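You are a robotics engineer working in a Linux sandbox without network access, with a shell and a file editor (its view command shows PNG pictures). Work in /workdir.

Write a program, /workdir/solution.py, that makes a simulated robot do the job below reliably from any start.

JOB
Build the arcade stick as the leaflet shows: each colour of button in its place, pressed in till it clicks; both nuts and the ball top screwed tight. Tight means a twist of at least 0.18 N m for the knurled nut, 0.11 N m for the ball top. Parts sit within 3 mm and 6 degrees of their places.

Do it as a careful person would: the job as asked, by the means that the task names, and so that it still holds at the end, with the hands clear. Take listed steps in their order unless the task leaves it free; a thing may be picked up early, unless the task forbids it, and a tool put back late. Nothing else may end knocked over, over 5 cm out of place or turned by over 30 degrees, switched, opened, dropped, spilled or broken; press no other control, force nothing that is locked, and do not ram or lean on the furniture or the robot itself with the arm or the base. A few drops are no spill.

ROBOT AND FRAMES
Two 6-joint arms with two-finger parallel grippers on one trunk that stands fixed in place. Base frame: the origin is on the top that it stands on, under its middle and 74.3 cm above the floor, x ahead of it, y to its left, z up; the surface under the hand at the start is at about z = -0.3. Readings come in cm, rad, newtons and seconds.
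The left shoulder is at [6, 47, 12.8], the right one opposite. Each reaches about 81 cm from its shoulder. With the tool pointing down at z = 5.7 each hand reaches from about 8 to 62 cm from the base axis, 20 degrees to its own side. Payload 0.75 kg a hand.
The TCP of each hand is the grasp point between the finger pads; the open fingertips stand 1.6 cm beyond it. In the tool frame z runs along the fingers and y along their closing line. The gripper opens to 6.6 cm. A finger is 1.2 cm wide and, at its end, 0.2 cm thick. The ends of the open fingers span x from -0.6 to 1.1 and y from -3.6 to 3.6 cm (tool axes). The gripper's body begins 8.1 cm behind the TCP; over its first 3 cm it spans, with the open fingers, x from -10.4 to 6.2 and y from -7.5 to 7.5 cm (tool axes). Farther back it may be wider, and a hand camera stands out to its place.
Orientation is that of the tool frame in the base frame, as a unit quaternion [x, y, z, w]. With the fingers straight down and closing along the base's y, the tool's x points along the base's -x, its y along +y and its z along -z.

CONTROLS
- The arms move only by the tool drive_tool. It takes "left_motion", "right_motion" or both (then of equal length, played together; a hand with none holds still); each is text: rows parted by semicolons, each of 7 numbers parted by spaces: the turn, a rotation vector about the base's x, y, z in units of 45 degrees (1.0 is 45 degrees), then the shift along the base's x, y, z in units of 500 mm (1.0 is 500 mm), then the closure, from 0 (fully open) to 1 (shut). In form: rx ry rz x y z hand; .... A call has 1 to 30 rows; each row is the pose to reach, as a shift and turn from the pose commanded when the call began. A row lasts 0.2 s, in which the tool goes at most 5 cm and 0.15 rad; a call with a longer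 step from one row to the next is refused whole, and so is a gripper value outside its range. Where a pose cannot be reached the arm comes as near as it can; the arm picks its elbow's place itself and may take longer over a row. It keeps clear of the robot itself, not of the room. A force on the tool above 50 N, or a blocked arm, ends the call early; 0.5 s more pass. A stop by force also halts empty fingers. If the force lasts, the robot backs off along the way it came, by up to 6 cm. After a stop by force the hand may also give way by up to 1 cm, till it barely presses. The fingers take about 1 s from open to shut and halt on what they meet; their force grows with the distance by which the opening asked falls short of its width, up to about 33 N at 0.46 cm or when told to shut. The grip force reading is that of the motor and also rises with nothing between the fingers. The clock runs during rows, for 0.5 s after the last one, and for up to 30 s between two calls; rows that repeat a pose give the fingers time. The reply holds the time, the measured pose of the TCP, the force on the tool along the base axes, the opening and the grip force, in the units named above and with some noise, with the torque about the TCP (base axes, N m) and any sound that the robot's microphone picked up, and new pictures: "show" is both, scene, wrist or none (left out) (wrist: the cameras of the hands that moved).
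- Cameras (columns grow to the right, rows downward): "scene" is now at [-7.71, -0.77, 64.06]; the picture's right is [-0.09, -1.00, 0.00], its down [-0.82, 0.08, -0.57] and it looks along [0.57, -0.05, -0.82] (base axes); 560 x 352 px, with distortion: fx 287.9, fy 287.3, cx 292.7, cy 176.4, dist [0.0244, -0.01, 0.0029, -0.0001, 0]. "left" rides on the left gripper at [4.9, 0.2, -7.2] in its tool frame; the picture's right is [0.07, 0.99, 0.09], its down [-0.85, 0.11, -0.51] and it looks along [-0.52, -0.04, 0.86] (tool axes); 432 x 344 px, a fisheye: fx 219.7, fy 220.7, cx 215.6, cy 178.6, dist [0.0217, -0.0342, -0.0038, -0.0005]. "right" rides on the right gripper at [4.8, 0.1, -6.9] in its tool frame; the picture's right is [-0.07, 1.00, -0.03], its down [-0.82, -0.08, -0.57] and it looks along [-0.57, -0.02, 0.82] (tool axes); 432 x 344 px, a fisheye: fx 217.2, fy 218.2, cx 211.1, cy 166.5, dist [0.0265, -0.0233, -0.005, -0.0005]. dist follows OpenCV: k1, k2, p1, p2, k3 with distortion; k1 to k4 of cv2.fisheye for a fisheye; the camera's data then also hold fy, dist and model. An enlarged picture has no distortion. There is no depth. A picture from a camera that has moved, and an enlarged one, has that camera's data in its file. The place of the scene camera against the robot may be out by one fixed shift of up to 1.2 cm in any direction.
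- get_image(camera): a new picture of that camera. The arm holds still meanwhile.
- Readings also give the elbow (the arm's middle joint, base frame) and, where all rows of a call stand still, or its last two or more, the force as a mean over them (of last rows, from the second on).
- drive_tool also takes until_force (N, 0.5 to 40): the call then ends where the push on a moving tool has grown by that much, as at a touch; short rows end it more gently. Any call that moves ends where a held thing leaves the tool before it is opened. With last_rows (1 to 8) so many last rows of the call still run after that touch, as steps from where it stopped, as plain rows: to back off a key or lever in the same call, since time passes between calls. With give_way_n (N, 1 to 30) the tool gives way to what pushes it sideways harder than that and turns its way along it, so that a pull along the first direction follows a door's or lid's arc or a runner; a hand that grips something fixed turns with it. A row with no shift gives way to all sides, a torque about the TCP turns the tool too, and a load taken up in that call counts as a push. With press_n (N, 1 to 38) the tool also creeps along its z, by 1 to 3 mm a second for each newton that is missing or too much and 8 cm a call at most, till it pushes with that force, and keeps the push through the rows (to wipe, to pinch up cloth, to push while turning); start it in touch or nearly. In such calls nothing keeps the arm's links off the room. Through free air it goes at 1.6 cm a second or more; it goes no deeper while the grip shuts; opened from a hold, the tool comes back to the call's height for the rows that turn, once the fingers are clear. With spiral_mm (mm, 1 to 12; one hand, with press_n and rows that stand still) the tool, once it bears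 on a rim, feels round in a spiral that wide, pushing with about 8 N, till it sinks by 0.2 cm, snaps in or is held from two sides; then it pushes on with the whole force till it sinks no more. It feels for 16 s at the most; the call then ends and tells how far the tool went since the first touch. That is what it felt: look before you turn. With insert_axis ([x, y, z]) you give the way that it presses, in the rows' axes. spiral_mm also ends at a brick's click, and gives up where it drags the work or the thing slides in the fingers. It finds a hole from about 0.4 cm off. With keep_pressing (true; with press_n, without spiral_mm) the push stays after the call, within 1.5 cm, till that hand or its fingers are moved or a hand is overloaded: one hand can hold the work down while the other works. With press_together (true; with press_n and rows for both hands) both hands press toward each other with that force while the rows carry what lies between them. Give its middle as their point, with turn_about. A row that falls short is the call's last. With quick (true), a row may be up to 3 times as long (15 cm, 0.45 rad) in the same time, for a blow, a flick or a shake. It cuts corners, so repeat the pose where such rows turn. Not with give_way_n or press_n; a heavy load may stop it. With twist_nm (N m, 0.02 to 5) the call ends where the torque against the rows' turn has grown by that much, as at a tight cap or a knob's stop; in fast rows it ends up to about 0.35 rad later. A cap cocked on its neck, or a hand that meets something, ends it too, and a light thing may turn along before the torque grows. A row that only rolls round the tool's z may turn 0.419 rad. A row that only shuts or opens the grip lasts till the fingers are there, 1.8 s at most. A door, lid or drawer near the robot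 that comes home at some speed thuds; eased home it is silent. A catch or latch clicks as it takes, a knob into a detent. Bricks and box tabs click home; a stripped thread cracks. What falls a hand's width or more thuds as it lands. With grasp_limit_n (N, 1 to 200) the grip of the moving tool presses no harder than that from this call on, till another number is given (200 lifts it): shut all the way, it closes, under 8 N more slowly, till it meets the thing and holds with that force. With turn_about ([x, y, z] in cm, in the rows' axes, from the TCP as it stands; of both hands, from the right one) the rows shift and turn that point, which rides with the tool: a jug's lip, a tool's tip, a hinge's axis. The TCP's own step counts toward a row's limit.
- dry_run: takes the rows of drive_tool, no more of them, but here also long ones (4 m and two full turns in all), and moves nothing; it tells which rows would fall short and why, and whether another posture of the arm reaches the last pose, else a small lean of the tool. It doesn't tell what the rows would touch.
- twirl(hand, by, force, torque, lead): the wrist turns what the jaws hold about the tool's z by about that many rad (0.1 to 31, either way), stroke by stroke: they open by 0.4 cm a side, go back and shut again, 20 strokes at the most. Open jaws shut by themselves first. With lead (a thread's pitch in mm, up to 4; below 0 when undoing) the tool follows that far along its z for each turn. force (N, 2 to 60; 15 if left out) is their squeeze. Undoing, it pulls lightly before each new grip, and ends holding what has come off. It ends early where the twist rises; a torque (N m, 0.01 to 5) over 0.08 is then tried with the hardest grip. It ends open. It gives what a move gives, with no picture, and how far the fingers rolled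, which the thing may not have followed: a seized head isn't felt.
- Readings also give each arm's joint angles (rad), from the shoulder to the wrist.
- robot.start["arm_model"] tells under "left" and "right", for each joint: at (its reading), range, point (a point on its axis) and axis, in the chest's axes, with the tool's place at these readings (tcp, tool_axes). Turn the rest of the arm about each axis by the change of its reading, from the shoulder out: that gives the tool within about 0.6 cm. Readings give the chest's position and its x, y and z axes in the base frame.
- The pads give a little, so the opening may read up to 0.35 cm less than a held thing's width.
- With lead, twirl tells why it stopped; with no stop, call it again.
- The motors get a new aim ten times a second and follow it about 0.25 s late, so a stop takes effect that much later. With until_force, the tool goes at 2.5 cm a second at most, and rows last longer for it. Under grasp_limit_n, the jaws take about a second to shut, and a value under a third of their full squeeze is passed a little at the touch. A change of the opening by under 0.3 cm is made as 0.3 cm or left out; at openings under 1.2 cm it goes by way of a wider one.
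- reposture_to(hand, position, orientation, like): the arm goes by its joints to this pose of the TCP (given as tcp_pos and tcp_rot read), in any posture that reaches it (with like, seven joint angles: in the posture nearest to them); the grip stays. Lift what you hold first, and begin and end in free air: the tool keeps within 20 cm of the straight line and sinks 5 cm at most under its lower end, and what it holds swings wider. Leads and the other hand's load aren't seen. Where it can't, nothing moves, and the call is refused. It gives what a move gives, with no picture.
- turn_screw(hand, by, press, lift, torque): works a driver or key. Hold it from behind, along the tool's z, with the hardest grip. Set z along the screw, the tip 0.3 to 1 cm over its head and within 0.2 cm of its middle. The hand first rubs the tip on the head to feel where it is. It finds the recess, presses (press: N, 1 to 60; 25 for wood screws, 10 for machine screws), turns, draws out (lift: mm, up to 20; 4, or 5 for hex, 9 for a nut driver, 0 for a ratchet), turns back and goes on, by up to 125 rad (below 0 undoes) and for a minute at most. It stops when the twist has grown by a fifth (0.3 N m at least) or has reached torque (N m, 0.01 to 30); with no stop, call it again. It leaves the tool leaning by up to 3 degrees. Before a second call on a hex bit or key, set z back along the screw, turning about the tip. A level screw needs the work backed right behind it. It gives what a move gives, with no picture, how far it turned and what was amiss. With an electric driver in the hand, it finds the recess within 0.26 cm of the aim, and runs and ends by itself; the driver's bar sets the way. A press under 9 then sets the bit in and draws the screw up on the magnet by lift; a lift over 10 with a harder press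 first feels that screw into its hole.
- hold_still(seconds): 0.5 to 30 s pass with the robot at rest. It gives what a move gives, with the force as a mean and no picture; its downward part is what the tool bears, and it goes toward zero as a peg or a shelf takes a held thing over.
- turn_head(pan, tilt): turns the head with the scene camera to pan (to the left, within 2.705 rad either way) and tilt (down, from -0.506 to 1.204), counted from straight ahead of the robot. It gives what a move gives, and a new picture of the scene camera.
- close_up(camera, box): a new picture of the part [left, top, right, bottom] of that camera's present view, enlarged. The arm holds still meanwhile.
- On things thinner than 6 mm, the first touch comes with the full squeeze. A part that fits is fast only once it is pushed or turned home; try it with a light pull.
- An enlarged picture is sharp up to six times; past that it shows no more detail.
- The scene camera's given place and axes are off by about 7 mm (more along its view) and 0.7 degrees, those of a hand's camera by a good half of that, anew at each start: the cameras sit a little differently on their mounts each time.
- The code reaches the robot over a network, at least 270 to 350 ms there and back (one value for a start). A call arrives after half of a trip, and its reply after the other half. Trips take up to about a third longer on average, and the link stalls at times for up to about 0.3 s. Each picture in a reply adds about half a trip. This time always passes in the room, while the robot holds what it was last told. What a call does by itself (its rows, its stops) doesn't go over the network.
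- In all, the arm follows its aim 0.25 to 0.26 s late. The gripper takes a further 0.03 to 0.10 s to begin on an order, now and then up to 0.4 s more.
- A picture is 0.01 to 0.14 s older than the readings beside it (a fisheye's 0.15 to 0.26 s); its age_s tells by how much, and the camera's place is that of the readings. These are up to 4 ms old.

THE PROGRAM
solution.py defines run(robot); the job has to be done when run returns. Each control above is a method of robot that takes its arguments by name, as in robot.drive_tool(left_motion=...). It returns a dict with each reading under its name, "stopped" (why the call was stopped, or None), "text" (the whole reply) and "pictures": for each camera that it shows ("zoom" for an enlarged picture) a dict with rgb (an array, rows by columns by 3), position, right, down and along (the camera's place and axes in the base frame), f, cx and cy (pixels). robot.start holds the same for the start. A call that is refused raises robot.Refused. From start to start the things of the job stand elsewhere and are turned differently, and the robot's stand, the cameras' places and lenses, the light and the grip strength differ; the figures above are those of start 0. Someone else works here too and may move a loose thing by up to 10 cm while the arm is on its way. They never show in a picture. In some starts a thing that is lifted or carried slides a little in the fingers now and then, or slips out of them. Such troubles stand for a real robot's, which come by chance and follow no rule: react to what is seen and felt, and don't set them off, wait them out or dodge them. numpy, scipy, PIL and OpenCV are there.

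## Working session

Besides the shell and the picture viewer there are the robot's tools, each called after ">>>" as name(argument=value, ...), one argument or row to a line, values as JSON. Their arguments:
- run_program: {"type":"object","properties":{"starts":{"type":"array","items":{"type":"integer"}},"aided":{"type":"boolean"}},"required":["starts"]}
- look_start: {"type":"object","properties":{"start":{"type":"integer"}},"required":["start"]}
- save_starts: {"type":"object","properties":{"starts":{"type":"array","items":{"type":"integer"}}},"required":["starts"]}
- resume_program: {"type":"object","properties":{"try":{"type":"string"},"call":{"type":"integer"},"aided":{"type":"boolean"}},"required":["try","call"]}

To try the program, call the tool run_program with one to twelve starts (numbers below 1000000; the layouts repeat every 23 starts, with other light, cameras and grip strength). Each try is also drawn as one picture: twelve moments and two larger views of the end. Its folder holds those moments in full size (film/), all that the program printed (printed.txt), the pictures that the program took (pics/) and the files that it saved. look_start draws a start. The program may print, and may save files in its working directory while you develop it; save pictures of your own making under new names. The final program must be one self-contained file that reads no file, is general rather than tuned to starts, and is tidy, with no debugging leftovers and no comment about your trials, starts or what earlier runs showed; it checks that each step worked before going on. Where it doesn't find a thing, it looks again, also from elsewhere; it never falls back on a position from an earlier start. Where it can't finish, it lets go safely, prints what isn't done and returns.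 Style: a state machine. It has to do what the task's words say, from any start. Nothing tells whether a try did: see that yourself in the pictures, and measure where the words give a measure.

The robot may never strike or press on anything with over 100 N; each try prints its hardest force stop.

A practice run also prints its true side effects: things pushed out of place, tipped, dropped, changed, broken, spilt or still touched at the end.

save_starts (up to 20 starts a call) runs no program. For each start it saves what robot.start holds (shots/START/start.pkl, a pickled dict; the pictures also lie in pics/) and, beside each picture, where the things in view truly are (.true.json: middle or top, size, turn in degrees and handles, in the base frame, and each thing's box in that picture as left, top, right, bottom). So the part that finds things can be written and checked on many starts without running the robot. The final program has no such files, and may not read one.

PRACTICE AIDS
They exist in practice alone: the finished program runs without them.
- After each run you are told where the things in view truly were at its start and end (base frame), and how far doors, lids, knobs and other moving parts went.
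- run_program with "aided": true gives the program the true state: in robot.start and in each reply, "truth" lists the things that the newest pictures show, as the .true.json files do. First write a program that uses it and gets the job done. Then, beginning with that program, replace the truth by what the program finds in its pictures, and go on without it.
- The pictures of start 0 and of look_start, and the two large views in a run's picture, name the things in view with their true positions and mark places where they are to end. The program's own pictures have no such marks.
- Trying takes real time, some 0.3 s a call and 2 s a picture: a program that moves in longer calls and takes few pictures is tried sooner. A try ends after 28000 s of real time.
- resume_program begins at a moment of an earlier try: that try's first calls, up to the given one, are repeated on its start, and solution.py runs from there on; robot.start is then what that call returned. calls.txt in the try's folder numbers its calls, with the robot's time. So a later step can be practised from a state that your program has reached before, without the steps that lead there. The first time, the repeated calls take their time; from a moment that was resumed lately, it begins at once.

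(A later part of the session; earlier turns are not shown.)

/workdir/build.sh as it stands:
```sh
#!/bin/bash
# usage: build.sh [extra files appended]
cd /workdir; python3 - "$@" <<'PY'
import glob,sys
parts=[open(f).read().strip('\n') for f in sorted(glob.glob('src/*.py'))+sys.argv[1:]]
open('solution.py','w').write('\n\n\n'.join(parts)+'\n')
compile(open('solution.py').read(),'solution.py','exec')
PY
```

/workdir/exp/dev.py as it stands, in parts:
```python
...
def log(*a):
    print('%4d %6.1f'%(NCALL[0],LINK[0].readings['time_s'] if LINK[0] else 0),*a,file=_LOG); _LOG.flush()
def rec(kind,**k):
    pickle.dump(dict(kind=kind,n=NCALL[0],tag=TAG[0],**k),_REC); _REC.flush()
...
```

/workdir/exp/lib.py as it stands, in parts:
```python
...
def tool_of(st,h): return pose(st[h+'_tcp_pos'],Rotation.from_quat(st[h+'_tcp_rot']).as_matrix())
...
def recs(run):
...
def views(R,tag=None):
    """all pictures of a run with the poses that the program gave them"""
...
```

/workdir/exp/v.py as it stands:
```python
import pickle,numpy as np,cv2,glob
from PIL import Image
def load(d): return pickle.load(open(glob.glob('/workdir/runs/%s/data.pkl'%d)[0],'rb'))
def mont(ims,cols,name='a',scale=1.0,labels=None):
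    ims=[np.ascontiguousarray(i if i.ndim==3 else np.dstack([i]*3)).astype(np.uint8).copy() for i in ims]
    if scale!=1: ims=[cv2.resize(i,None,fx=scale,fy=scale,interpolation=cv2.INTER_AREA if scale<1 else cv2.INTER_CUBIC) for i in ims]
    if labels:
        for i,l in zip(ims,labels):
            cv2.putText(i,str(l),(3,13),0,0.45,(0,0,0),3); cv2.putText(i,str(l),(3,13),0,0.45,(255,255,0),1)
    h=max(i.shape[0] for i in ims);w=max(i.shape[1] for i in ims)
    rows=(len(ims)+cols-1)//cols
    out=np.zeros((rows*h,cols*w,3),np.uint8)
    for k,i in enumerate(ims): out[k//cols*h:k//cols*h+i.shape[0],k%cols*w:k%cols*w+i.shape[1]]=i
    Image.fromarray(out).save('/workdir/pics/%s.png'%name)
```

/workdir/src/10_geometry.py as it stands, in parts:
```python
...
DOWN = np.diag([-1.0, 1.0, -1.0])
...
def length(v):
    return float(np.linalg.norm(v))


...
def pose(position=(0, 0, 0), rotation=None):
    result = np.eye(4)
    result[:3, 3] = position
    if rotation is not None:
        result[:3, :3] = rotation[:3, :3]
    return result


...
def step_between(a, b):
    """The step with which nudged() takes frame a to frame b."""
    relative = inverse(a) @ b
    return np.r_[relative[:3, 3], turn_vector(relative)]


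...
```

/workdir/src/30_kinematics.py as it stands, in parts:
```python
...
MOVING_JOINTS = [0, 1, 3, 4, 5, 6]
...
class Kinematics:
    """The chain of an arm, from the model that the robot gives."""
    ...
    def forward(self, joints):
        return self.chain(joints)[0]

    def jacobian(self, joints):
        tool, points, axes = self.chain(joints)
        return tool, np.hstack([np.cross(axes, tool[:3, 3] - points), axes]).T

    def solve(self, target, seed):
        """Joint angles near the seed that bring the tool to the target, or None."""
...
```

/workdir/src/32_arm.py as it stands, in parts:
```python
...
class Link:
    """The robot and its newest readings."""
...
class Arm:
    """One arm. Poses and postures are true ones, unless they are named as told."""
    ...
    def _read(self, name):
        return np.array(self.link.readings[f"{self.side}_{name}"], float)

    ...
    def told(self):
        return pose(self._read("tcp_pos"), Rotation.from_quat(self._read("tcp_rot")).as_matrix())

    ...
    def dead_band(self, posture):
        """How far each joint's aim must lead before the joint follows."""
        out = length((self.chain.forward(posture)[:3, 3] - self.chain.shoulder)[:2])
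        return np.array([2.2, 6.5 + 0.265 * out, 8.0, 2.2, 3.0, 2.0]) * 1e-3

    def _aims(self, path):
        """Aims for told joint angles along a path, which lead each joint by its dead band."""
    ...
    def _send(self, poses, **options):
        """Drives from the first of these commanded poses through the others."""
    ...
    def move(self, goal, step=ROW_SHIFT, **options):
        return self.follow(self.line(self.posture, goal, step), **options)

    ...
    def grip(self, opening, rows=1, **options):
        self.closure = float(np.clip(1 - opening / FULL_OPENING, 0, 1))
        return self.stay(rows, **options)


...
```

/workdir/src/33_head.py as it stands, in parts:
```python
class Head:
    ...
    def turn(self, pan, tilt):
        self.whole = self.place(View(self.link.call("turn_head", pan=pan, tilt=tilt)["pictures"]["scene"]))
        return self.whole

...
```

>>> run_program(
  starts=[3,6],
  aided=true,
)

```text
start 3: the program ran to its end; ended at 277 s after 124 calls; force stops 0; side effects: as button is still touched; picture: runs/012_start3/film.png
truly, at the start (base frame, cm): arcade stick case middle [40.0, 5.9, 3.2], turned -83.0 degrees; joystick unit middle [25.3, 5.3, 3.8], turned -1.0 degrees; square gate middle [16.8, 1.1, 0.0], turned -145.0 degrees; mounting plate middle [37.2, 41.9, 1.5], turned -73.0 degrees; dust washer middle [33.4, 32.8, 1.2], turned 111.0 degrees; shaft sleeve middle [24.6, 31.7, 1.2], turned 56.0 degrees; knurled nut middle [34.4, 53.4, 0.3], turned -112.0 degrees; knurled nut middle [53.0, 41.8, 0.3], turned 101.0 degrees; ball top middle [52.9, -19.3, 1.3], turned 149.0 degrees; large arcade button middle [24.5, -23.2, 1.1], turned 161.0 degrees; large arcade button middle [24.1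, 24.0, 1.1], turned 177.0 degrees; large arcade button middle [37.9, -26.1, 1.1], turned 128.0 degrees; large arcade button middle [36.2, -17.8, 1.1], turned 55.0 degrees; large arcade button middle [28.2, -13.2, 1.1], turned -116.0 degrees; large arcade button middle [59.1, -19.3, 1.1], turned 161.0 degrees; large arcade button middle [9.1, -18.2, 1.1], turned 118.0 degrees
truly, at the end (base frame, cm): arcade stick case middle [40.5, 6.4, 3.2], turned -82.0 degrees; joystick unit middle [25.3, 5.3, 3.8], turned -1.0 degrees; square gate middle [16.8, 1.1, 0.0], turned -145.0 degrees; mounting plate middle [37.2, 41.9, 1.5], turned -73.0 degrees; dust washer middle [33.4, 32.8, 1.2], turned 111.0 degrees; shaft sleeve middle [24.6, 31.7, 1.2], turned 56.0 degrees; knurled nut middle [34.4, 53.4, 0.3], turned -112.0 degrees; knurled nut middle [53.0, 41.8, 0.3], turned 101.0 degrees; ball top middle [52.9, -19.3, 1.3], turned 149.0 degrees; large arcade button middle [24.5, -23.2, 1.1], turned 161.0 degrees; large arcade button middle [24.1, 24.0, 1.1], turned 177.0 degrees; large arcade button middle [37.9, -26.1, 1.1], turned 128.0 degrees; large arcade button middle [36.2, -17.8, 1.1], turned 55.0 degrees; large arcade button middle [28.2, -13.2, 1.1], turned -116.0 degrees; large arcade button middle [59.1, -19.3, 1.1], turned 161.0 degrees; large arcade button middle [9.1, -18.2, 1.1], turned 118.0 degrees

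start 6: the program ran to its end; ended at 489 s after 211 calls; force stops 1, the hardest at 50 N; side effects: the hand isn't clear of as unit; picture: runs/012_start6/film.png
truly, at the start (base frame, cm): arcade stick case middle [30.5, -1.2, 2.9], turned -85.0 degrees; joystick unit middle [7.8, 29.6, 3.5], turned 154.0 degrees; square gate middle [18.1, 25.7, -0.2], turned 9.0 degrees; mounting plate middle [34.7, 28.8, 1.3], turned -103.0 degrees; dust washer middle [30.9, 20.9, 1.0], turned 110.0 degrees; shaft sleeve middle [11.2, 15.5, 0.9], turned -84.0 degrees; knurled nut middle [15.9, 37.9, 0.1], turned -149.0 degrees; knurled nut middle [5.1, 16.0, 0.1], turned 65.0 degrees; ball top middle [19.5, -33.7, 1.0], turned -126.0 degrees; large arcade button middle [45.2, -25.2, 0.9], turned -119.0 degrees; large arcade button middle [12.1, -15.5, 0.9], turned -65.0 degrees; large arcade button middle [30.4, -37.9, 0.9], turned -75.0 degrees; large arcade button middle [32.1, -25.8, 0.9], turned -58.0 degrees; large arcade button middle [16.2, -24.4, 0.9], turned 26.0 degrees; large arcade button middle [46.7, -14.6, 0.9], turned 133.0 degrees; large arcade button middle [39.6, -45.2, 0.9], turned 164.0 degrees
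truly, at the end (base frame, cm): arcade stick case middle [31.0, 0.2, 2.9], turned -84.0 degrees; joystick unit middle [29.3, 10.0, 5.3], turned -174.0 degrees; square gate middle [29.4, 9.9, 4.6], turned 6.0 degrees; mounting plate middle [38.2, 27.8, 1.1], turned -104.0 degrees; dust washer middle [31.0, 20.8, 1.0], turned 109.0 degrees; shaft sleeve middle [11.2, 15.5, 0.9], turned -84.0 degrees; knurled nut middle [15.9, 37.9, 0.1], turned -149.0 degrees; knurled nut middle [5.1, 16.0, 0.1], turned 65.0 degrees; ball top middle [19.5, -33.7, 1.0], turned -126.0 degrees; large arcade button middle [31.6, 2.0, 4.2], turned -73.0 degrees; large arcade button middle [12.1, -15.5, 0.9], turned -65.0 degrees; large arcade button middle [30.4, -37.9, 0.9], turned -75.0 degrees; large arcade button middle [32.1, -25.8, 0.9], turned -58.0 degrees; large arcade button middle [16.2, -24.4, 0.9], turned 26.0 degrees; large arcade button middle [46.7, -14.6, 0.9], turned 133.0 degrees; large arcade button middle [33.3, -2.4, 4.1], turned -121.0 degrees
```

```bash
cd /workdir && cat > exp/show.sh <<'EOF'
#!/bin/bash
# compact log viewer: show.sh run [grep -v pattern]
sed -E 's/ +/ /g; s/\[ /[/g; s/ \]/]/g; s/([0-9]\.[0-9])[0-9]+([] ])/\1\2/g' /workdir/runs/$1/log.txt | grep -Ev "${2:-XXXX}" | cut -c1-${W:-230}
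EOF
chmod +x exp/show.sh; W=600 exp/show.sh 012_start3 "^ [0-9]+ [0-9.]+ (left|right|fingers)" ; exp/show.sh 012_start6 "^ [0-9]+ [0-9.]+ (left|right|fingers)|settle" | tail -n +5
```

```text
 6 15.9 leaflet ['orange', 'blue', 'green', 'yellow', 'red', 'plain', 'red', 'plain', 'yellow', 'green'] 0.9 [62.7 -7.6 -0.5]
 36 79.6 leaflet ['orange', 'blue', 'green', 'yellow', 'red', 'plain', 'red', 'plain', 'yellow', 'green'] 0.8 [61.5 -8.3 -0.1]
 59 146.6 tiles 31 129.63684940338135
 99 211.1 survey 19 213 shaf-bla 95 (24,31); dust-red 91 (33,32); smal-ora 86 (11,-10); ball-red 82 (52,-19); larg-yel 82 (9,-18); larg-pla 79 (35,-18); moun-pla 78 (37,41); smal-blu 77 (31,-29); larg-yel 77 (24,23); larg-pla 77 (58,-19); knur-pla 75 (34,52); knur-pla 74 (53,41); larg-red 72 (28,-13); larg-gre 69 (54,-12); larg-gre 69 (24,-23); larg-red 67 (37,-26); moun-pla 56 (-5,39); moun-pla 48 (2,-58); moun-pla 47 (-2,12); moun-pla 44 (-3,29); moun-pla 39 (-3,21)
 99 211.1 scale 1.0 table -0.1 {'name': 'arcade stick case', 'centre': [40.0, 5.9, 3.2], 'size': [32.4, 19.3, 7.1], 'yaw': -83.0, 'tilt': 0, 'foot_top_z': [-0.4, 6.7]}
 99 211.1 STEP orange small button ('right', np.float64(2.09), 0.26) 0.2
 101 219.1 hover 0.7 [3.5 3.8 1.9 0.1 0.0 -0.]
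 102 221.5 settle [1.3 0.7 0.0]
 103 223.5 settle [-0.8 -1.7 -0.9]
 104 225.2 settle [-0.9 1.5 1.4]
 105 226.8 settle [-0.6 -1.4 -1.3]
 106 228.4 settle [0.7 0.9 0.5]
 107 230.1 gripped 2.6 2.8286354166532908
 109 232.3 in hand 0.6 [2.0 -0.2 -1.0 -0.0 -1.3 -0.]
 111 238.7 in hand 0.7 [0.1 -0.3 -0.3 -0.8 -1.6 -0.]
 111 238.7 case 1.0 445 [-0.1 0.7 -0.6 -0.0 0.0 -0.0] REL [0.7 1.0 -2.2] tilt 1.3 yaw 0.0
 112 241.2 settle [-0.7 2.0 -1.5]
 113 242.9 settle [0.0 -1.9 1.1]
 114 244.6 settle [0.9 -0.7 2.5]
 115 246.2 settle [0.0 0.2 -1.4]
 116 246.2 in hand 0.7 [0.0 0.2 0.1 -0.1 0.4 0.]
 116 246.2 case 1.0 504 [-0.4 0.0 0.2 0.0 -0.0 -0.0] REL [-0.1 -0.2 1.5] tilt 0.5 yaw -0.0
 117 264.9 >> drive_tool ['the right tool went since the first touch: [-0.07, -0.02, 0.0]']
 117 264.9 force [-15.5 -13.4 2.6]
 118 264.9 in hand 0.6 [0.8 -0.2 -0.3 -0.0 -0.4 -0.]
 118 264.9 case 1.0 397 [0.4 -1.5 -0.3 -0. 0.0 -0.3] REL [-1.4 2.3 -14.8] tilt 1.0 yaw -0.0
 121 269.4 CHECK 0.6 [0.7 -0.7 1.9 1.1 0.2 0.] []
 123 273.3 settle [0.3 -0.7 -1.1]
 124 276.6 >> drive_tool ['heard: snap']
 124 276.6 pressed [6.9 8.7 31.5] [6.9 4.9 -5.0]
 124 276.6 SETBACK a straight move leaves the arm's reach
 92 195.5 scale 1.0 table -0.7 {'name': 'arcade stick case', 'centre': [30.5, -1.2, 2.9], 'size': [32.0, 19.0, 7.0], 'yaw': -85.0, 'tilt': 0, 'foot_top_z': [-0.6, 6.4]}
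 92 195.5 STEP orange small button ('right', np.float64(0.0), 0.0) 0.1
 94 201.1 hover 0.7 [0.3 1.1 -1.9 -0.0 -0.3 0.]
 97 207.1 gripped 2.6 2.8025586550023607
 99 209.4 in hand 0.7 [0.3 -0.1 -0.1 -0.1 -0.4 0.]
 101 214.9 in hand 0.7 [-0.0 0.2 0.0 0.5 -0.1 -0.]
 101 214.9 case 1.0 258 [0.0 -1.3 -1.9 -0.0 0.0 0.0] REL [0.6 0.5 6.4] tilt 0.6 yaw 0.0
 104 218.9 in hand 0.7 [0.2 0.0 0.1 0.3 0.3 0.]
 104 218.9 case 1.0 248 [-0.0 0.1 0.1 -0.0 0. 0.0] REL [-0.9 1.1 3.7] tilt 0.1 yaw -0.0
 105 230.2 >> drive_tool ['the right tool went since the first touch: [-0.28, -0.46, -1.2]', 'stopped in row 2 (right hand): it sank and bears again, or is held from two sides; the commanded pose is now the measured one']
 105 230.2 force [2.9 2.4 6.]
 106 230.2 in hand 0.7 [0.0 0.2 0.9 0.1 -1.1 -0.]
 106 230.2 case 1.0 184 [-0.1 -0.2 0.1 -0.0 -0.0 0.0] REL [-1.3 0.0 -12.8] tilt 2.9 yaw -0.0
 109 234.5 CHECK 0.7 [-0.2 0.3 2.1 1.3 0.7 -0.] []
 112 241.6 >> drive_tool ['heard: snap']
 112 241.6 pressed [-1.1 -0.7 33.2] [3.5 4.8 0.0]
 113 243.7 off [-2.4 -4.0 -21.1]
 115 245.6 CHECK 0.7 [0.5 -0.3 2.2 1.0 0.0 -0.] []
 115 245.6 STEP green large button ('right', np.float64(0.01), 0.0) 0.8
 117 251.5 hover 0.8 [-0.8 2.2 -2.3 -0.0 -0.1 0.]
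 121 259.2 gripped 3.2 3.403106938217152
 123 261.5 in hand 0.7 [0.5 -0.0 0.0 0.3 -0.8 0.]
 125 266.9 in hand 0.7 [0.0 0.2 -0.4 0.4 0.5 0.]
 125 266.9 case 1.0 301 [0.1 -0.4 0.4 0.1 -0.1 0.0] REL [0.9 1.7 5.2] tilt 1.6 yaw -0.0
 128 271.3 in hand 0.7 [-0.2 0.0 0.1 -0.2 -0.2 0.]
 128 271.3 case 1.0 293 [0.3 0.0 0.1 -0. -0.0 -0.0] REL [0.1 -0.1 1.9] tilt 0.1 yaw 0.0
 129 291.5 >> drive_tool ['the right tool went since the first touch: [-0.05, 0.0, 0.0]']
 129 291.5 force [4. 1.6 12.6]
 130 291.5 in hand 0.6 [-1.0 0.4 1.4 1.6 -0.5 -0.]
 130 291.5 case 0.9 240 [0.2 -0.4 -0.0 0.0 0.0 -0.2] REL [-0.8 -0.5 -11.1] tilt 4.1 yaw 0.0
 133 295.8 CHECK 0.7 [0.1 -0.4 1.6 -0.3 -0.3 0.] [([2.7, 5.8], 1)]
 137 304.6 pressed [3.1 1.8 31.6] [0.2 6.2 -9.2]
 138 306.7 off [-1.8 -0.1 -34.2]
 140 308.1 CHECK 0.7 [0.3 -0.2 1.5 -0.9 -0.2 -0.] [([2.7, 5.7], 0)]
 140 308.1 STEP yellow large button ('right', np.float64(0.01), 0.0) 0.7
 142 315.9 hover 0.7 [2. -0.4 -3.8 -0.2 -0.4 -0.]
 145 322.1 gripped 3.2 3.403106938217152
 147 324.3 in hand 0.8 [0.9 0.2 -1.1 0.1 -0.6 -0.]
 149 331.1 in hand 0.6 [-0.2 0.0 0.8 0.6 -0.4 -0.]
 149 331.1 case 1.0 293 [-0.1 0.7 0.0 -0.2 0.0 -0.0] REL [4.8 0.4 4.8] tilt 0.9 yaw 0.0
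 153 336.9 in hand 0.7 [-0.2 0.3 0.1 -0.2 0.8 0.]
 153 336.9 case 1.0 295 [0.1 -0.2 -0.0 -0.0 0.0 -0.0] REL [-0.3 0.2 4.2] tilt 1.0 yaw -0.0
 154 345.1 >> drive_tool ['the right tool went since the first touch: [-0.03, -0.01, -1.0]', 'stopped in row 2 (right hand): it sank and bears again, or is held from two sides; the commanded pose is now the measured one']
 154 345.1 force [2.3 2.6 4.9]
 155 345.1 in hand 0.6 [-1.9 0.1 0.8 0.4 2.5 0.]
 155 345.1 case 0.9 240 [-0.9 0.4 0.1 0.0 0.0 0.1] REL [0.5 -0.1 -12.0] tilt 2.6 yaw -0.0
 158 349.4 CHECK 0.6 [0.1 -0.0 1.2 0.0 0.0 -0.] [([2.7, 5.7], 0)]
 161 356.8 >> drive_tool ['heard: snap']
 161 356.8 pressed [0.1 -1.4 35.] [3.2 7.3 0.3]
 162 358.8 off [-2.4 -4.1 -21.1]
 164 360.8 CHECK 0.7 [-0.6 0.2 -0.2 0.4 0.9 -0.] [([2.6, 5.6], 0)]
 164 360.8 STEP joystick unit ('left', np.float64(0.07), 0.0) 0.1
 167 372.6 hover 0.8 [-0.1 4.3 2.7 0.0 -0.0 -0.1]
 170 379.0 gripped 0.7 0.9008224248221874
 172 381.5 in hand 0.9 [1.0 0.7 -0.3 -0.1 -0.1 -0.4]
 174 387.2 in hand 0.8 [-0.2 -0.2 0.7 0.0 -0.4 0.0]
 174 387.2 case 1.0 75 [0.0 2.4 0.5 -0.0 0.0 -0.2] REL [0.0 -4.9 0.9] tilt 0.5 yaw 0.1
 177 391.2 in hand 0.8 [-0.1 0.1 -0.1 -0.0 -0.0 0.0]
 177 391.2 case 1.0 72 [-0.1 0.0 0.0 0. 0.0 0.0] REL [-0.3 -0.7 2.1] tilt 0.1 yaw -0.2
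 178 412.6 >> drive_tool ['the left tool went since the first touch: [0.49, 0.27, -0.1]']
 178 412.6 force [1. -6.9 4.6]
 179 412.6 in hand 0.5 [1.1 -0.0 -0.9 0.0 2.0 0.9]
 179 412.6 case 0.9 86 [-1.3 4.3 0.1 -0.1 -0.0 -0.5] REL [2.2 0.7 -34.9] tilt 0.5 yaw 0.2
 182 417.0 CHECK 0.6 [1.9 0.4 -3.0 -0.2 -0.4 0.] [([1.2, 9.5], 0)]
 182 417.0 STEP square gate ('left', np.float64(0.05), 0.0) 0.0
 184 421.7 hover 1.0 [2.6 3.2 1.8 0.0 -0.1 0.]
 187 428.0 gripped 4.8 5.00456902678993
 189 430.1 in hand 0.9 [0.3 0.4 -0.3 0.2 0.0 0.0]
 191 435.5 in hand 0.9 [0.0 -0.2 0.4 -0.0 -0.2 -0.0]
 191 435.5 case 1.0 497 [0.2 0.0 0.1 0.0 0.0 0.0] REL [-0.8 -1.4 51.5] tilt 1.4 yaw 0.0
 194 440.1 in hand 0.9 [-0.1 -0.0 -0. 0.0 0.0 -0.0]
 194 440.1 case 1.0 482 [-0.1 -0.1 0.2 -0.0 -0.0 -0.0] REL [0.8 -0.3 3.0] tilt 0.3 yaw 0.4
 195 458.6 >> drive_tool ['the left tool went since the first touch: [-0.08, 0.0, -0.3]']
 195 458.6 force [-2.7 2.5 15.7]
 196 458.6 in hand 0.7 [0.4 0.0 1.0 -0.1 -6.6 0.1]
 196 458.6 case 1.0 472 [1.0 -1.1 -0.0 -0.0 0.0 0.1] REL [3. 0.9 -2.3] tilt 7.1 yaw 0.6
 199 463.3 CHECK 0.9 [1.6 0.9 5.0 -0.1 -3.2 0.0] [([3.7, 5.4], 10)]
 199 463.3 STEP mounting plate ('left', np.float64(0.26), 0.0) 0.1
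 201 467.9 hover 0.8 [-1.8 0.0 -3.1 0.0 0.1 -0.0]
 205 476.4 >> drive_tool ['stops so far: 1, the hardest at 50 N', 'stopped in row 5 (left hand): the force on the tool passed its limit at 50 N (the readings are from after the stop); the commanded pose is now the measured one']
 206 478.3 >> drive_tool ['stops so far: 1, the hardest at 50 N']
 207 480.3 >> drive_tool ['stops so far: 1, the hardest at 50 N']
 207 480.3 gripped 0.0 5.805300071076319
 208 482.3 >> drive_tool ['stops so far: 1, the hardest at 50 N']
 209 482.3 in hand 0.5 [0.3 3.5 -1.7 2.7 -11.6 0.5]
 210 488.1 >> drive_tool ['stops so far: 1, the hardest at 50 N']
 211 488.1 in hand 0.2 [4.6 0.5 0.4 0.8 -1.3 -0.2]
 211 488.1 SETBACK the case is not where it was
```

```bash
cd /workdir && exp/show.sh 012_start6 | grep -A9 "STEP mount" | grep settle; cd exp; python3 - <<'EOF'
from lib import *
R=recs('012_start6'); V={v.n:v for t in('hover','align','check','inhand') for v in views(R,t)}
for r in R:
    if r['kind']=='move' and 202<=r['n']<=206: print(r['n'],r['got'][:3,3],r['goal'][:3,3],(r['s0']*1e3).round(),len(r['path']))
    if r['kind']=='call' and 202<=r['n']<=206: print(r['st']['left_ft_force'],r['st']['left_gripper_width'])
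ns=[104,128,130,140,177,179,194,199,201,209]
mont([V[n].rgb for n in ns],5,'a',.85,ns)
print(sorted(glob.glob(R[0]['dir']+'/film/*'))[-3:])
EOF
```

```text
 202 470.4 settle [-0.6 0.0 -0.4]
 203 472.2 settle [-0.0 -0.3 7.8]
 204 474.1 settle [1.2 -0.8 7.8]
 205 476.4 settle [1.8 -1.0 8.4]
 206 478.3 settle [2.1 -1.3 8.1]
[2.4, -0.8, 5.7] 6.59
202 [35.03 28.94  3.86] [35.09 28.94  3.9 ] [-2. 15.  8.  2. -3. -2.] 5
[-0.6, -0.9, 27.1] 6.61
203 [35.09 28.9   2.91] [35.09 28.94  2.13] [ 2. 15.  8. -2. -3.  2.] 5
[-4.7, 2.1, 37.9] 6.61
204 [35.21 28.85  2.91] [35.09 28.94  2.13] [-2. 15.  8.  2. -3. -2.] 5
[-1.0, -0.5, 6.2] 6.59
205 [35.28 28.83  2.98] [35.09 28.94  2.13] [-0. 16.  8. -2. -3.  2.] 5
[-11.1, 7.6, 21.1] 6.61
206 [35.31 28.8   2.95] [35.09 28.94  2.13] [0. 0. 0. 0. 0. 0.] 5
['/workdir/runs/012_start6/film/09_324s.png', '/workdir/runs/012_start6/film/10_413s.png', '/workdir/runs/012_start6/film/11_489s.png']
```

View /workdir/pics/a.png

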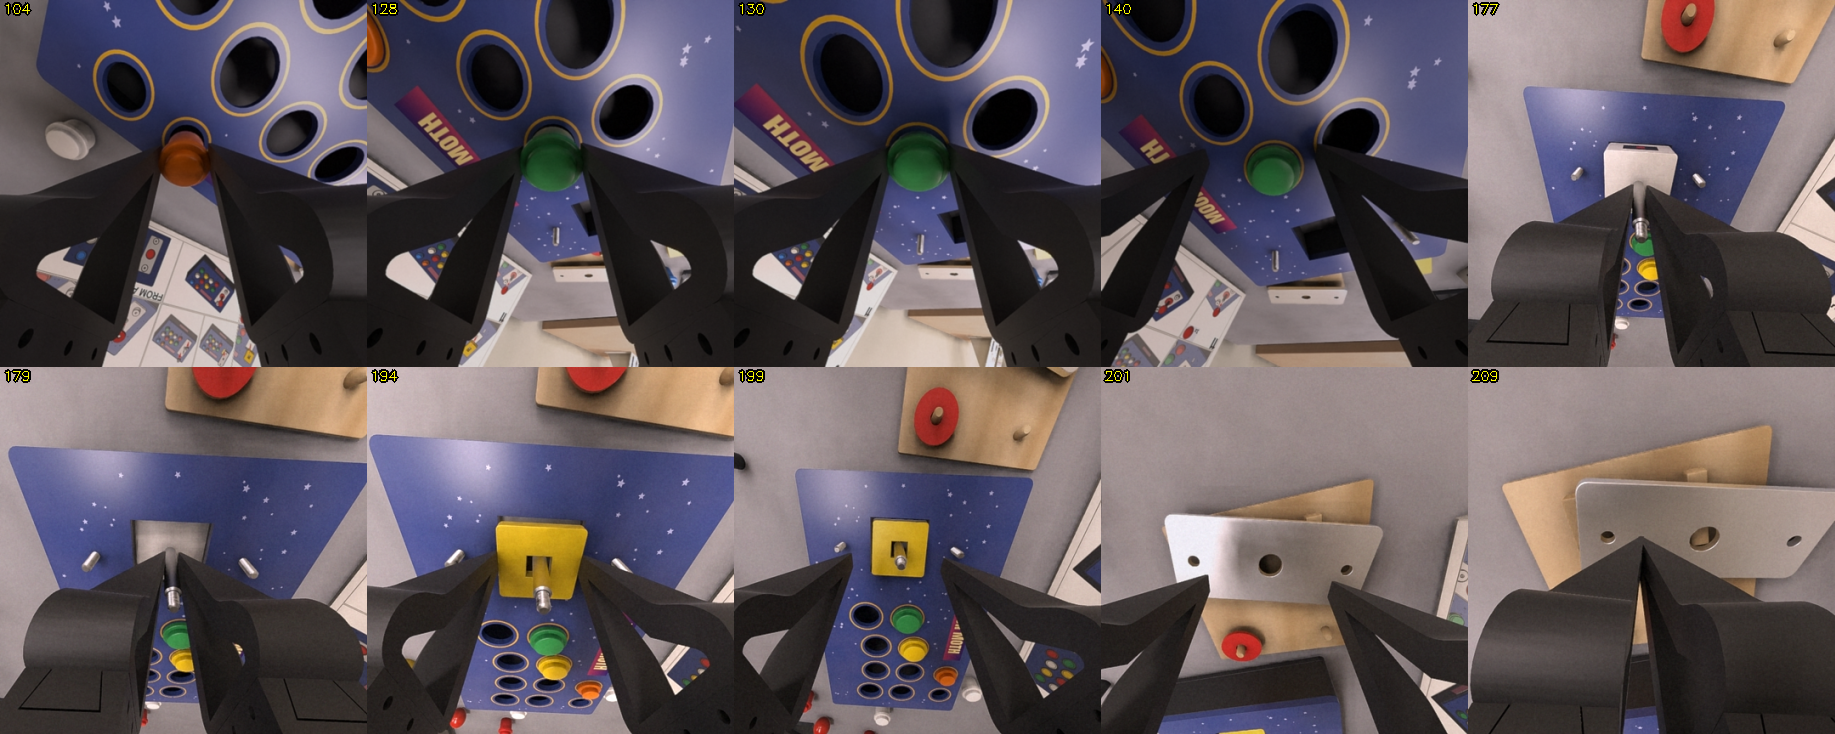

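```bash
cd /workdir/exp; python3 - <<'EOF'
from lib import *
for run in ('011_start2','011_start6','010_start9'):
  R=recs(run); st=[r for r in R if r['kind']=='start'][0]
  for side in ('left','right'):
    K=Kinematics(st['model'][side],st['chest']); calls={r['n']:r['st'] for r in R if r['kind']=='call'}; cum=np.zeros(3); out=[]; prev=None
    for r in R:
        if r['kind']=='move' and r['side']==side:
            q=K.solve(tool_of(calls[r['n']],side),np.array(calls[r['n']][side+'_joint angles'])[MOVING_JOINTS]); off=r['q1']-q
            A=Arm.__new__(Arm); A.chain=K; A.slack=r['s0']; Arm.joints=r['q0']-off
            aims=A._aims(r['path']-off); o=K.forward(r['q0']-off+r['s0']); e=K.forward(aims[-1])
            cmd=o if prev is None else prev
            cmd=pose(cmd[:3,3]+e[:3,3]-o[:3,3],e[:3,:3]@o[:3,:3].T@cmd[:3,:3]); prev=cmd
            out.append(np.r_[(cmd[:3,3]-e[:3,3])*10,(r['got'][:3,3]-r['goal'][:3,3])*10])
    out=np.array(out); n=out[:,3:]-out[:,:3]
    print(run,side,len(out),'drift',out[::8,1].round(1),'sd e',out[:,3:].std(0),'sd n',n.std(0),'lag1',[round(np.corrcoef(n[1:,i],n[:-1,i])[0,1],2) for i in range(3)])
EOF
```

```text
011_start2 left 34 drift [-0.  -1.1 -2.8 -3.6 -3.1] sd e [1.3  1.64 3.2 ] sd n [1.25 1.17 3.26] lag1 [np.float64(0.38), np.float64(0.17), np.float64(0.53)]
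011_start2 right 26 drift [0.  0.8 2.4 2.1] sd e [1.52 1.73 3.15] sd n [1.46 1.33 3.57] lag1 [np.float64(0.36), np.float64(0.16), np.float64(0.61)]
011_start6 left 30 drift [-0.   0.2 -1.7 -1.9] sd e [0.91 1.55 3.11] sd n [1.09 1.53 3.88] lag1 [np.float64(0.67), np.float64(0.39), np.float64(0.69)]
011_start6 right 28 drift [-0.   1.7  2.3  2.4] sd e [1.58 1.92 2.21] sd n [1.34 1.31 2.44] lag1 [np.float64(0.28), np.float64(-0.08), np.float64(0.57)]
010_start9 left 39 drift [ 0.  -0.4 -3.2 -1.3 -0. ] sd e [1.13 1.66 5.01] sd n [1.22 1.67 4.24] lag1 [np.float64(0.54), np.float64(0.57), np.float64(0.3)]
010_start9 right 19 drift [0.  1.2 3.7] sd e [1.55 2.23 3.41] sd n [1.33 1.77 3.72] lag1 [np.float64(0.25), np.float64(0.13), np.float64(0.59)]
```

```bash
cd /workdir
cat > exp/e9.py <<'EOF'
def run(robot):
    link=Link(robot); LINK[0]=link; a=Arm(link,'left'); rng=np.random.default_rng(1); K=a.chain
    rec('start',model=robot.start['arm_model'],chest=robot.start['chest position'])
    def raw(aims,tag):
        q0=a.joints; aim0=q0+a.slack
        r=a._send([K.forward(x) for x in [aim0]+list(aims)]); a.slack=aims[-1]-a.joints
        rec(tag,q0=q0,q1=a.joints,aim0=aim0,aim1=aims[-1],rows=len(aims),w=np.r_[a.force,a._read('moment')])
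        if r['stopped']: a.slack=np.zeros(6)
    a.grip(0)
    for x,lean in((56,0),(42,0)):
        R=turn(-Y*lean)@DOWN
        for rep in range(9):
            row=(.015,.03,.08)[rep%3]; TAG[0]=str(row)
            a.move(pose([x,48,12],R)); a.move(pose([x,48,9.5],R),1.5)
            for i in range(4):
                q=a.joints; T,J=K.jacobian(q); dq=np.zeros(6)
                if i==3: d=np.array([0,0,-.4]); dq=np.linalg.solve(J,np.r_[d,0,0,0])
                else: d=np.r_[rng.normal(0,.09,2),0]; dq[3:5]=np.linalg.solve(J[:2,3:5],d[:2]); dq[5]=-J[5,3]*dq[3]/J[5,5]
                aim0=q+a.slack; aim=np.where(np.abs(dq)>.0007,q+dq+np.sign(dq)*a.dead_band(q),aim0)
                n=int(length(step_between(K.forward(aim0),K.forward(aim))[:3])/row)+1
                raw([aim0+(aim-aim0)*(j+1)/n for j in range(n)]+[aim,aim],'raw')
                rec('trim',i=i,d=d,dq=dq,got=a.joints-q,e=a.told[:3,3]-T[:3,3]-d,s0=aim0-q,rows=n)
                b=a.dead_band(q); a.slack=np.where(np.abs(a.joints-q)>.001,np.sign(a.joints-q)*b,np.clip(a.slack,-b,b))
    KP=np.array([150,110,240,100,60,30.])
    for x,lean in((56,0),(40,0),(60,.3)):
        R=turn(-Y*lean)@DOWN; a.move(pose([x,48,7],R)); z=5
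        while z>-3:
            a.move(pose([x,48,z],R),1.0)
            if a.told[2,3]>z+.35: break
            z-=.5
        q=a.joints; T,J=K.jacobian(q); TAG[0]=str(x)
        for F in([0,0,-5],[0,0,-10],[0,0,-20],[6,0,-20],[-6,0,-20],[0,6,-20],[0,-6,-20],[0,0,-28],[0,0,-3]):
            dq=J[:3].T@F/100/KP; aim=q+dq+np.clip(dq,-1,1)*0+np.sign(dq)*a.dead_band(q)*(np.abs(dq)>.002); aim0=a.joints+a.slack
            raw([aim0+(aim-aim0)*(j+1)/5 for j in range(5)]+[aim]*4,'press'); log(x,F,a.force,(a.told[:3,3]-T[:3,3])*10,((a.joints-q)*1e3).round())
        a.move(pose([x,48,7],R)); log('up',a.told[:3,3])
EOF
./build.sh exp/dev.py exp/e9.py
```

```text
(no output)
```

>>> run_program(
  starts=[6,29],
  aided=true,
)

```text
start 6: the program ran to its end; ended at 508 s after 187 calls; force stops 5, the hardest at 54 N; side effects: none; picture: runs/013_start6/film.png
truly, at the start (base frame, cm): arcade stick case middle [30.5, -1.2, 2.9], turned -85.0 degrees; joystick unit middle [7.8, 29.6, 3.5], turned 154.0 degrees; square gate middle [18.1, 25.7, -0.2], turned 9.0 degrees; mounting plate middle [34.7, 28.8, 1.3], turned -103.0 degrees; dust washer middle [30.9, 20.9, 1.0], turned 110.0 degrees; shaft sleeve middle [11.2, 15.5, 0.9], turned -84.0 degrees; knurled nut middle [15.9, 37.9, 0.1], turned -149.0 degrees; knurled nut middle [5.1, 16.0, 0.1], turned 65.0 degrees; ball top middle [19.5, -33.7, 1.0], turned -126.0 degrees; large arcade button middle [45.2, -25.2, 0.9], turned -119.0 degrees; large arcade button middle [12.1, -15.5, 0.9], turned -65.0 degrees; large arcade button middle [30.4, -37.9, 0.9], turned -75.0 degrees; large arcade button middle [32.1, -25.8, 0.9], turned -58.0 degrees; large arcade button middle [16.2, -24.4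, 0.9], turned 26.0 degrees; large arcade button middle [46.7, -14.6, 0.9], turned 133.0 degrees; large arcade button middle [39.6, -45.2, 0.9], turned 164.0 degrees
truly, at the end (base frame, cm): arcade stick case middle [30.5, -1.2, 2.9], turned -85.0 degrees; joystick unit middle [7.8, 29.6, 3.5], turned 154.0 degrees; square gate middle [18.1, 25.7, -0.2], turned 9.0 degrees; mounting plate middle [34.7, 28.8, 1.3], turned -103.0 degrees; dust washer middle [30.9, 20.9, 1.0], turned 110.0 degrees; shaft sleeve middle [11.2, 15.5, 0.9], turned -84.0 degrees; knurled nut middle [15.9, 37.9, 0.1], turned -149.0 degrees; knurled nut middle [5.1, 16.0, 0.1], turned 65.0 degrees; ball top middle [19.5, -33.7, 1.0], turned -126.0 degrees; large arcade button middle [45.2, -25.2, 0.9], turned -119.0 degrees; large arcade button middle [12.1, -15.5, 0.9], turned -65.0 degrees; large arcade button middle [30.4, -37.9, 0.9], turned -75.0 degrees; large arcade button middle [32.1, -25.8, 0.9], turned -58.0 degrees; large arcade button middle [16.2, -24.4, 0.9], turned 26.0 degrees; large arcade button middle [46.7, -14.6, 0.9], turned 133.0 degrees; large arcade button middle [39.6, -45.2, 0.9], turned 164.0 degrees

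start 29: the program ran to its end; ended at 496 s after 185 calls; force stops 5, the hardest at 50 N; side effects: none; picture: runs/013_start29/film.png
truly, at the start (base frame, cm): arcade stick case middle [30.5, -1.2, 2.9], turned -85.0 degrees; joystick unit middle [7.8, 29.6, 3.5], turned 154.0 degrees; square gate middle [18.1, 25.7, -0.2], turned 9.0 degrees; mounting plate middle [34.7, 28.8, 1.3], turned -103.0 degrees; dust washer middle [30.9, 20.9, 1.0], turned 110.0 degrees; shaft sleeve middle [11.2, 15.5, 0.9], turned -84.0 degrees; knurled nut middle [15.9, 37.9, 0.1], turned -149.0 degrees; knurled nut middle [5.1, 16.0, 0.1], turned 65.0 degrees; ball top middle [19.5, -33.7, 1.0], turned -126.0 degrees; large arcade button middle [45.2, -25.2, 0.9], turned -119.0 degrees; large arcade button middle [12.1, -15.5, 0.9], turned -65.0 degrees; large arcade button middle [30.4, -37.9, 0.9], turned -75.0 degrees; large arcade button middle [32.1, -25.8, 0.9], turned -58.0 degrees; large arcade button middle [16.2, -24.4, 0.9], turned 26.0 degrees; large arcade button middle [46.7, -14.6, 0.9], turned 133.0 degrees; large arcade button middle [39.6, -45.2, 0.9], turned 164.0 degrees
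truly, at the end (base frame, cm): arcade stick case middle [30.5, -1.2, 2.9], turned -85.0 degrees; joystick unit middle [7.8, 29.6, 3.5], turned 154.0 degrees; square gate middle [18.1, 25.7, -0.2], turned 9.0 degrees; mounting plate middle [34.7, 28.8, 1.3], turned -103.0 degrees; dust washer middle [30.9, 20.9, 1.0], turned 110.0 degrees; shaft sleeve middle [11.2, 15.5, 0.9], turned -84.0 degrees; knurled nut middle [15.9, 37.9, 0.1], turned -149.0 degrees; knurled nut middle [5.1, 16.0, 0.1], turned 65.0 degrees; ball top middle [19.5, -33.7, 1.0], turned -126.0 degrees; large arcade button middle [45.2, -25.2, 0.9], turned -119.0 degrees; large arcade button middle [12.1, -15.5, 0.9], turned -65.0 degrees; large arcade button middle [30.4, -37.9, 0.9], turned -75.0 degrees; large arcade button middle [32.1, -25.8, 0.9], turned -58.0 degrees; large arcade button middle [16.2, -24.4, 0.9], turned 26.0 degrees; large arcade button middle [46.7, -14.6, 0.9], turned 133.0 degrees; large arcade button middle [39.6, -45.2, 0.9], turned 164.0 degrees
```

```bash
cd /workdir && wc -l src/*.py exp/e8.py exp/e9.py exp/dev.py exp/lib.py
```

```text
   11 src/00_head.py
   80 src/10_geometry.py
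  120 src/20_view.py
  159 src/22_shapes.py
  113 src/24_fitting.py
   89 src/26_kit.py
   70 src/30_kinematics.py
  188 src/32_arm.py
   35 src/33_head.py
   47 src/34_room.py
   59 src/40_calibration.py
   54 src/42_case.py
   67 src/43_leaflet.py
  106 src/44_parts.py
   65 src/50_bench.py
  125 src/52_planning.py
  152 exp/e8.py
   35 exp/e9.py
   33 exp/dev.py
   69 exp/lib.py
 1677 total
```

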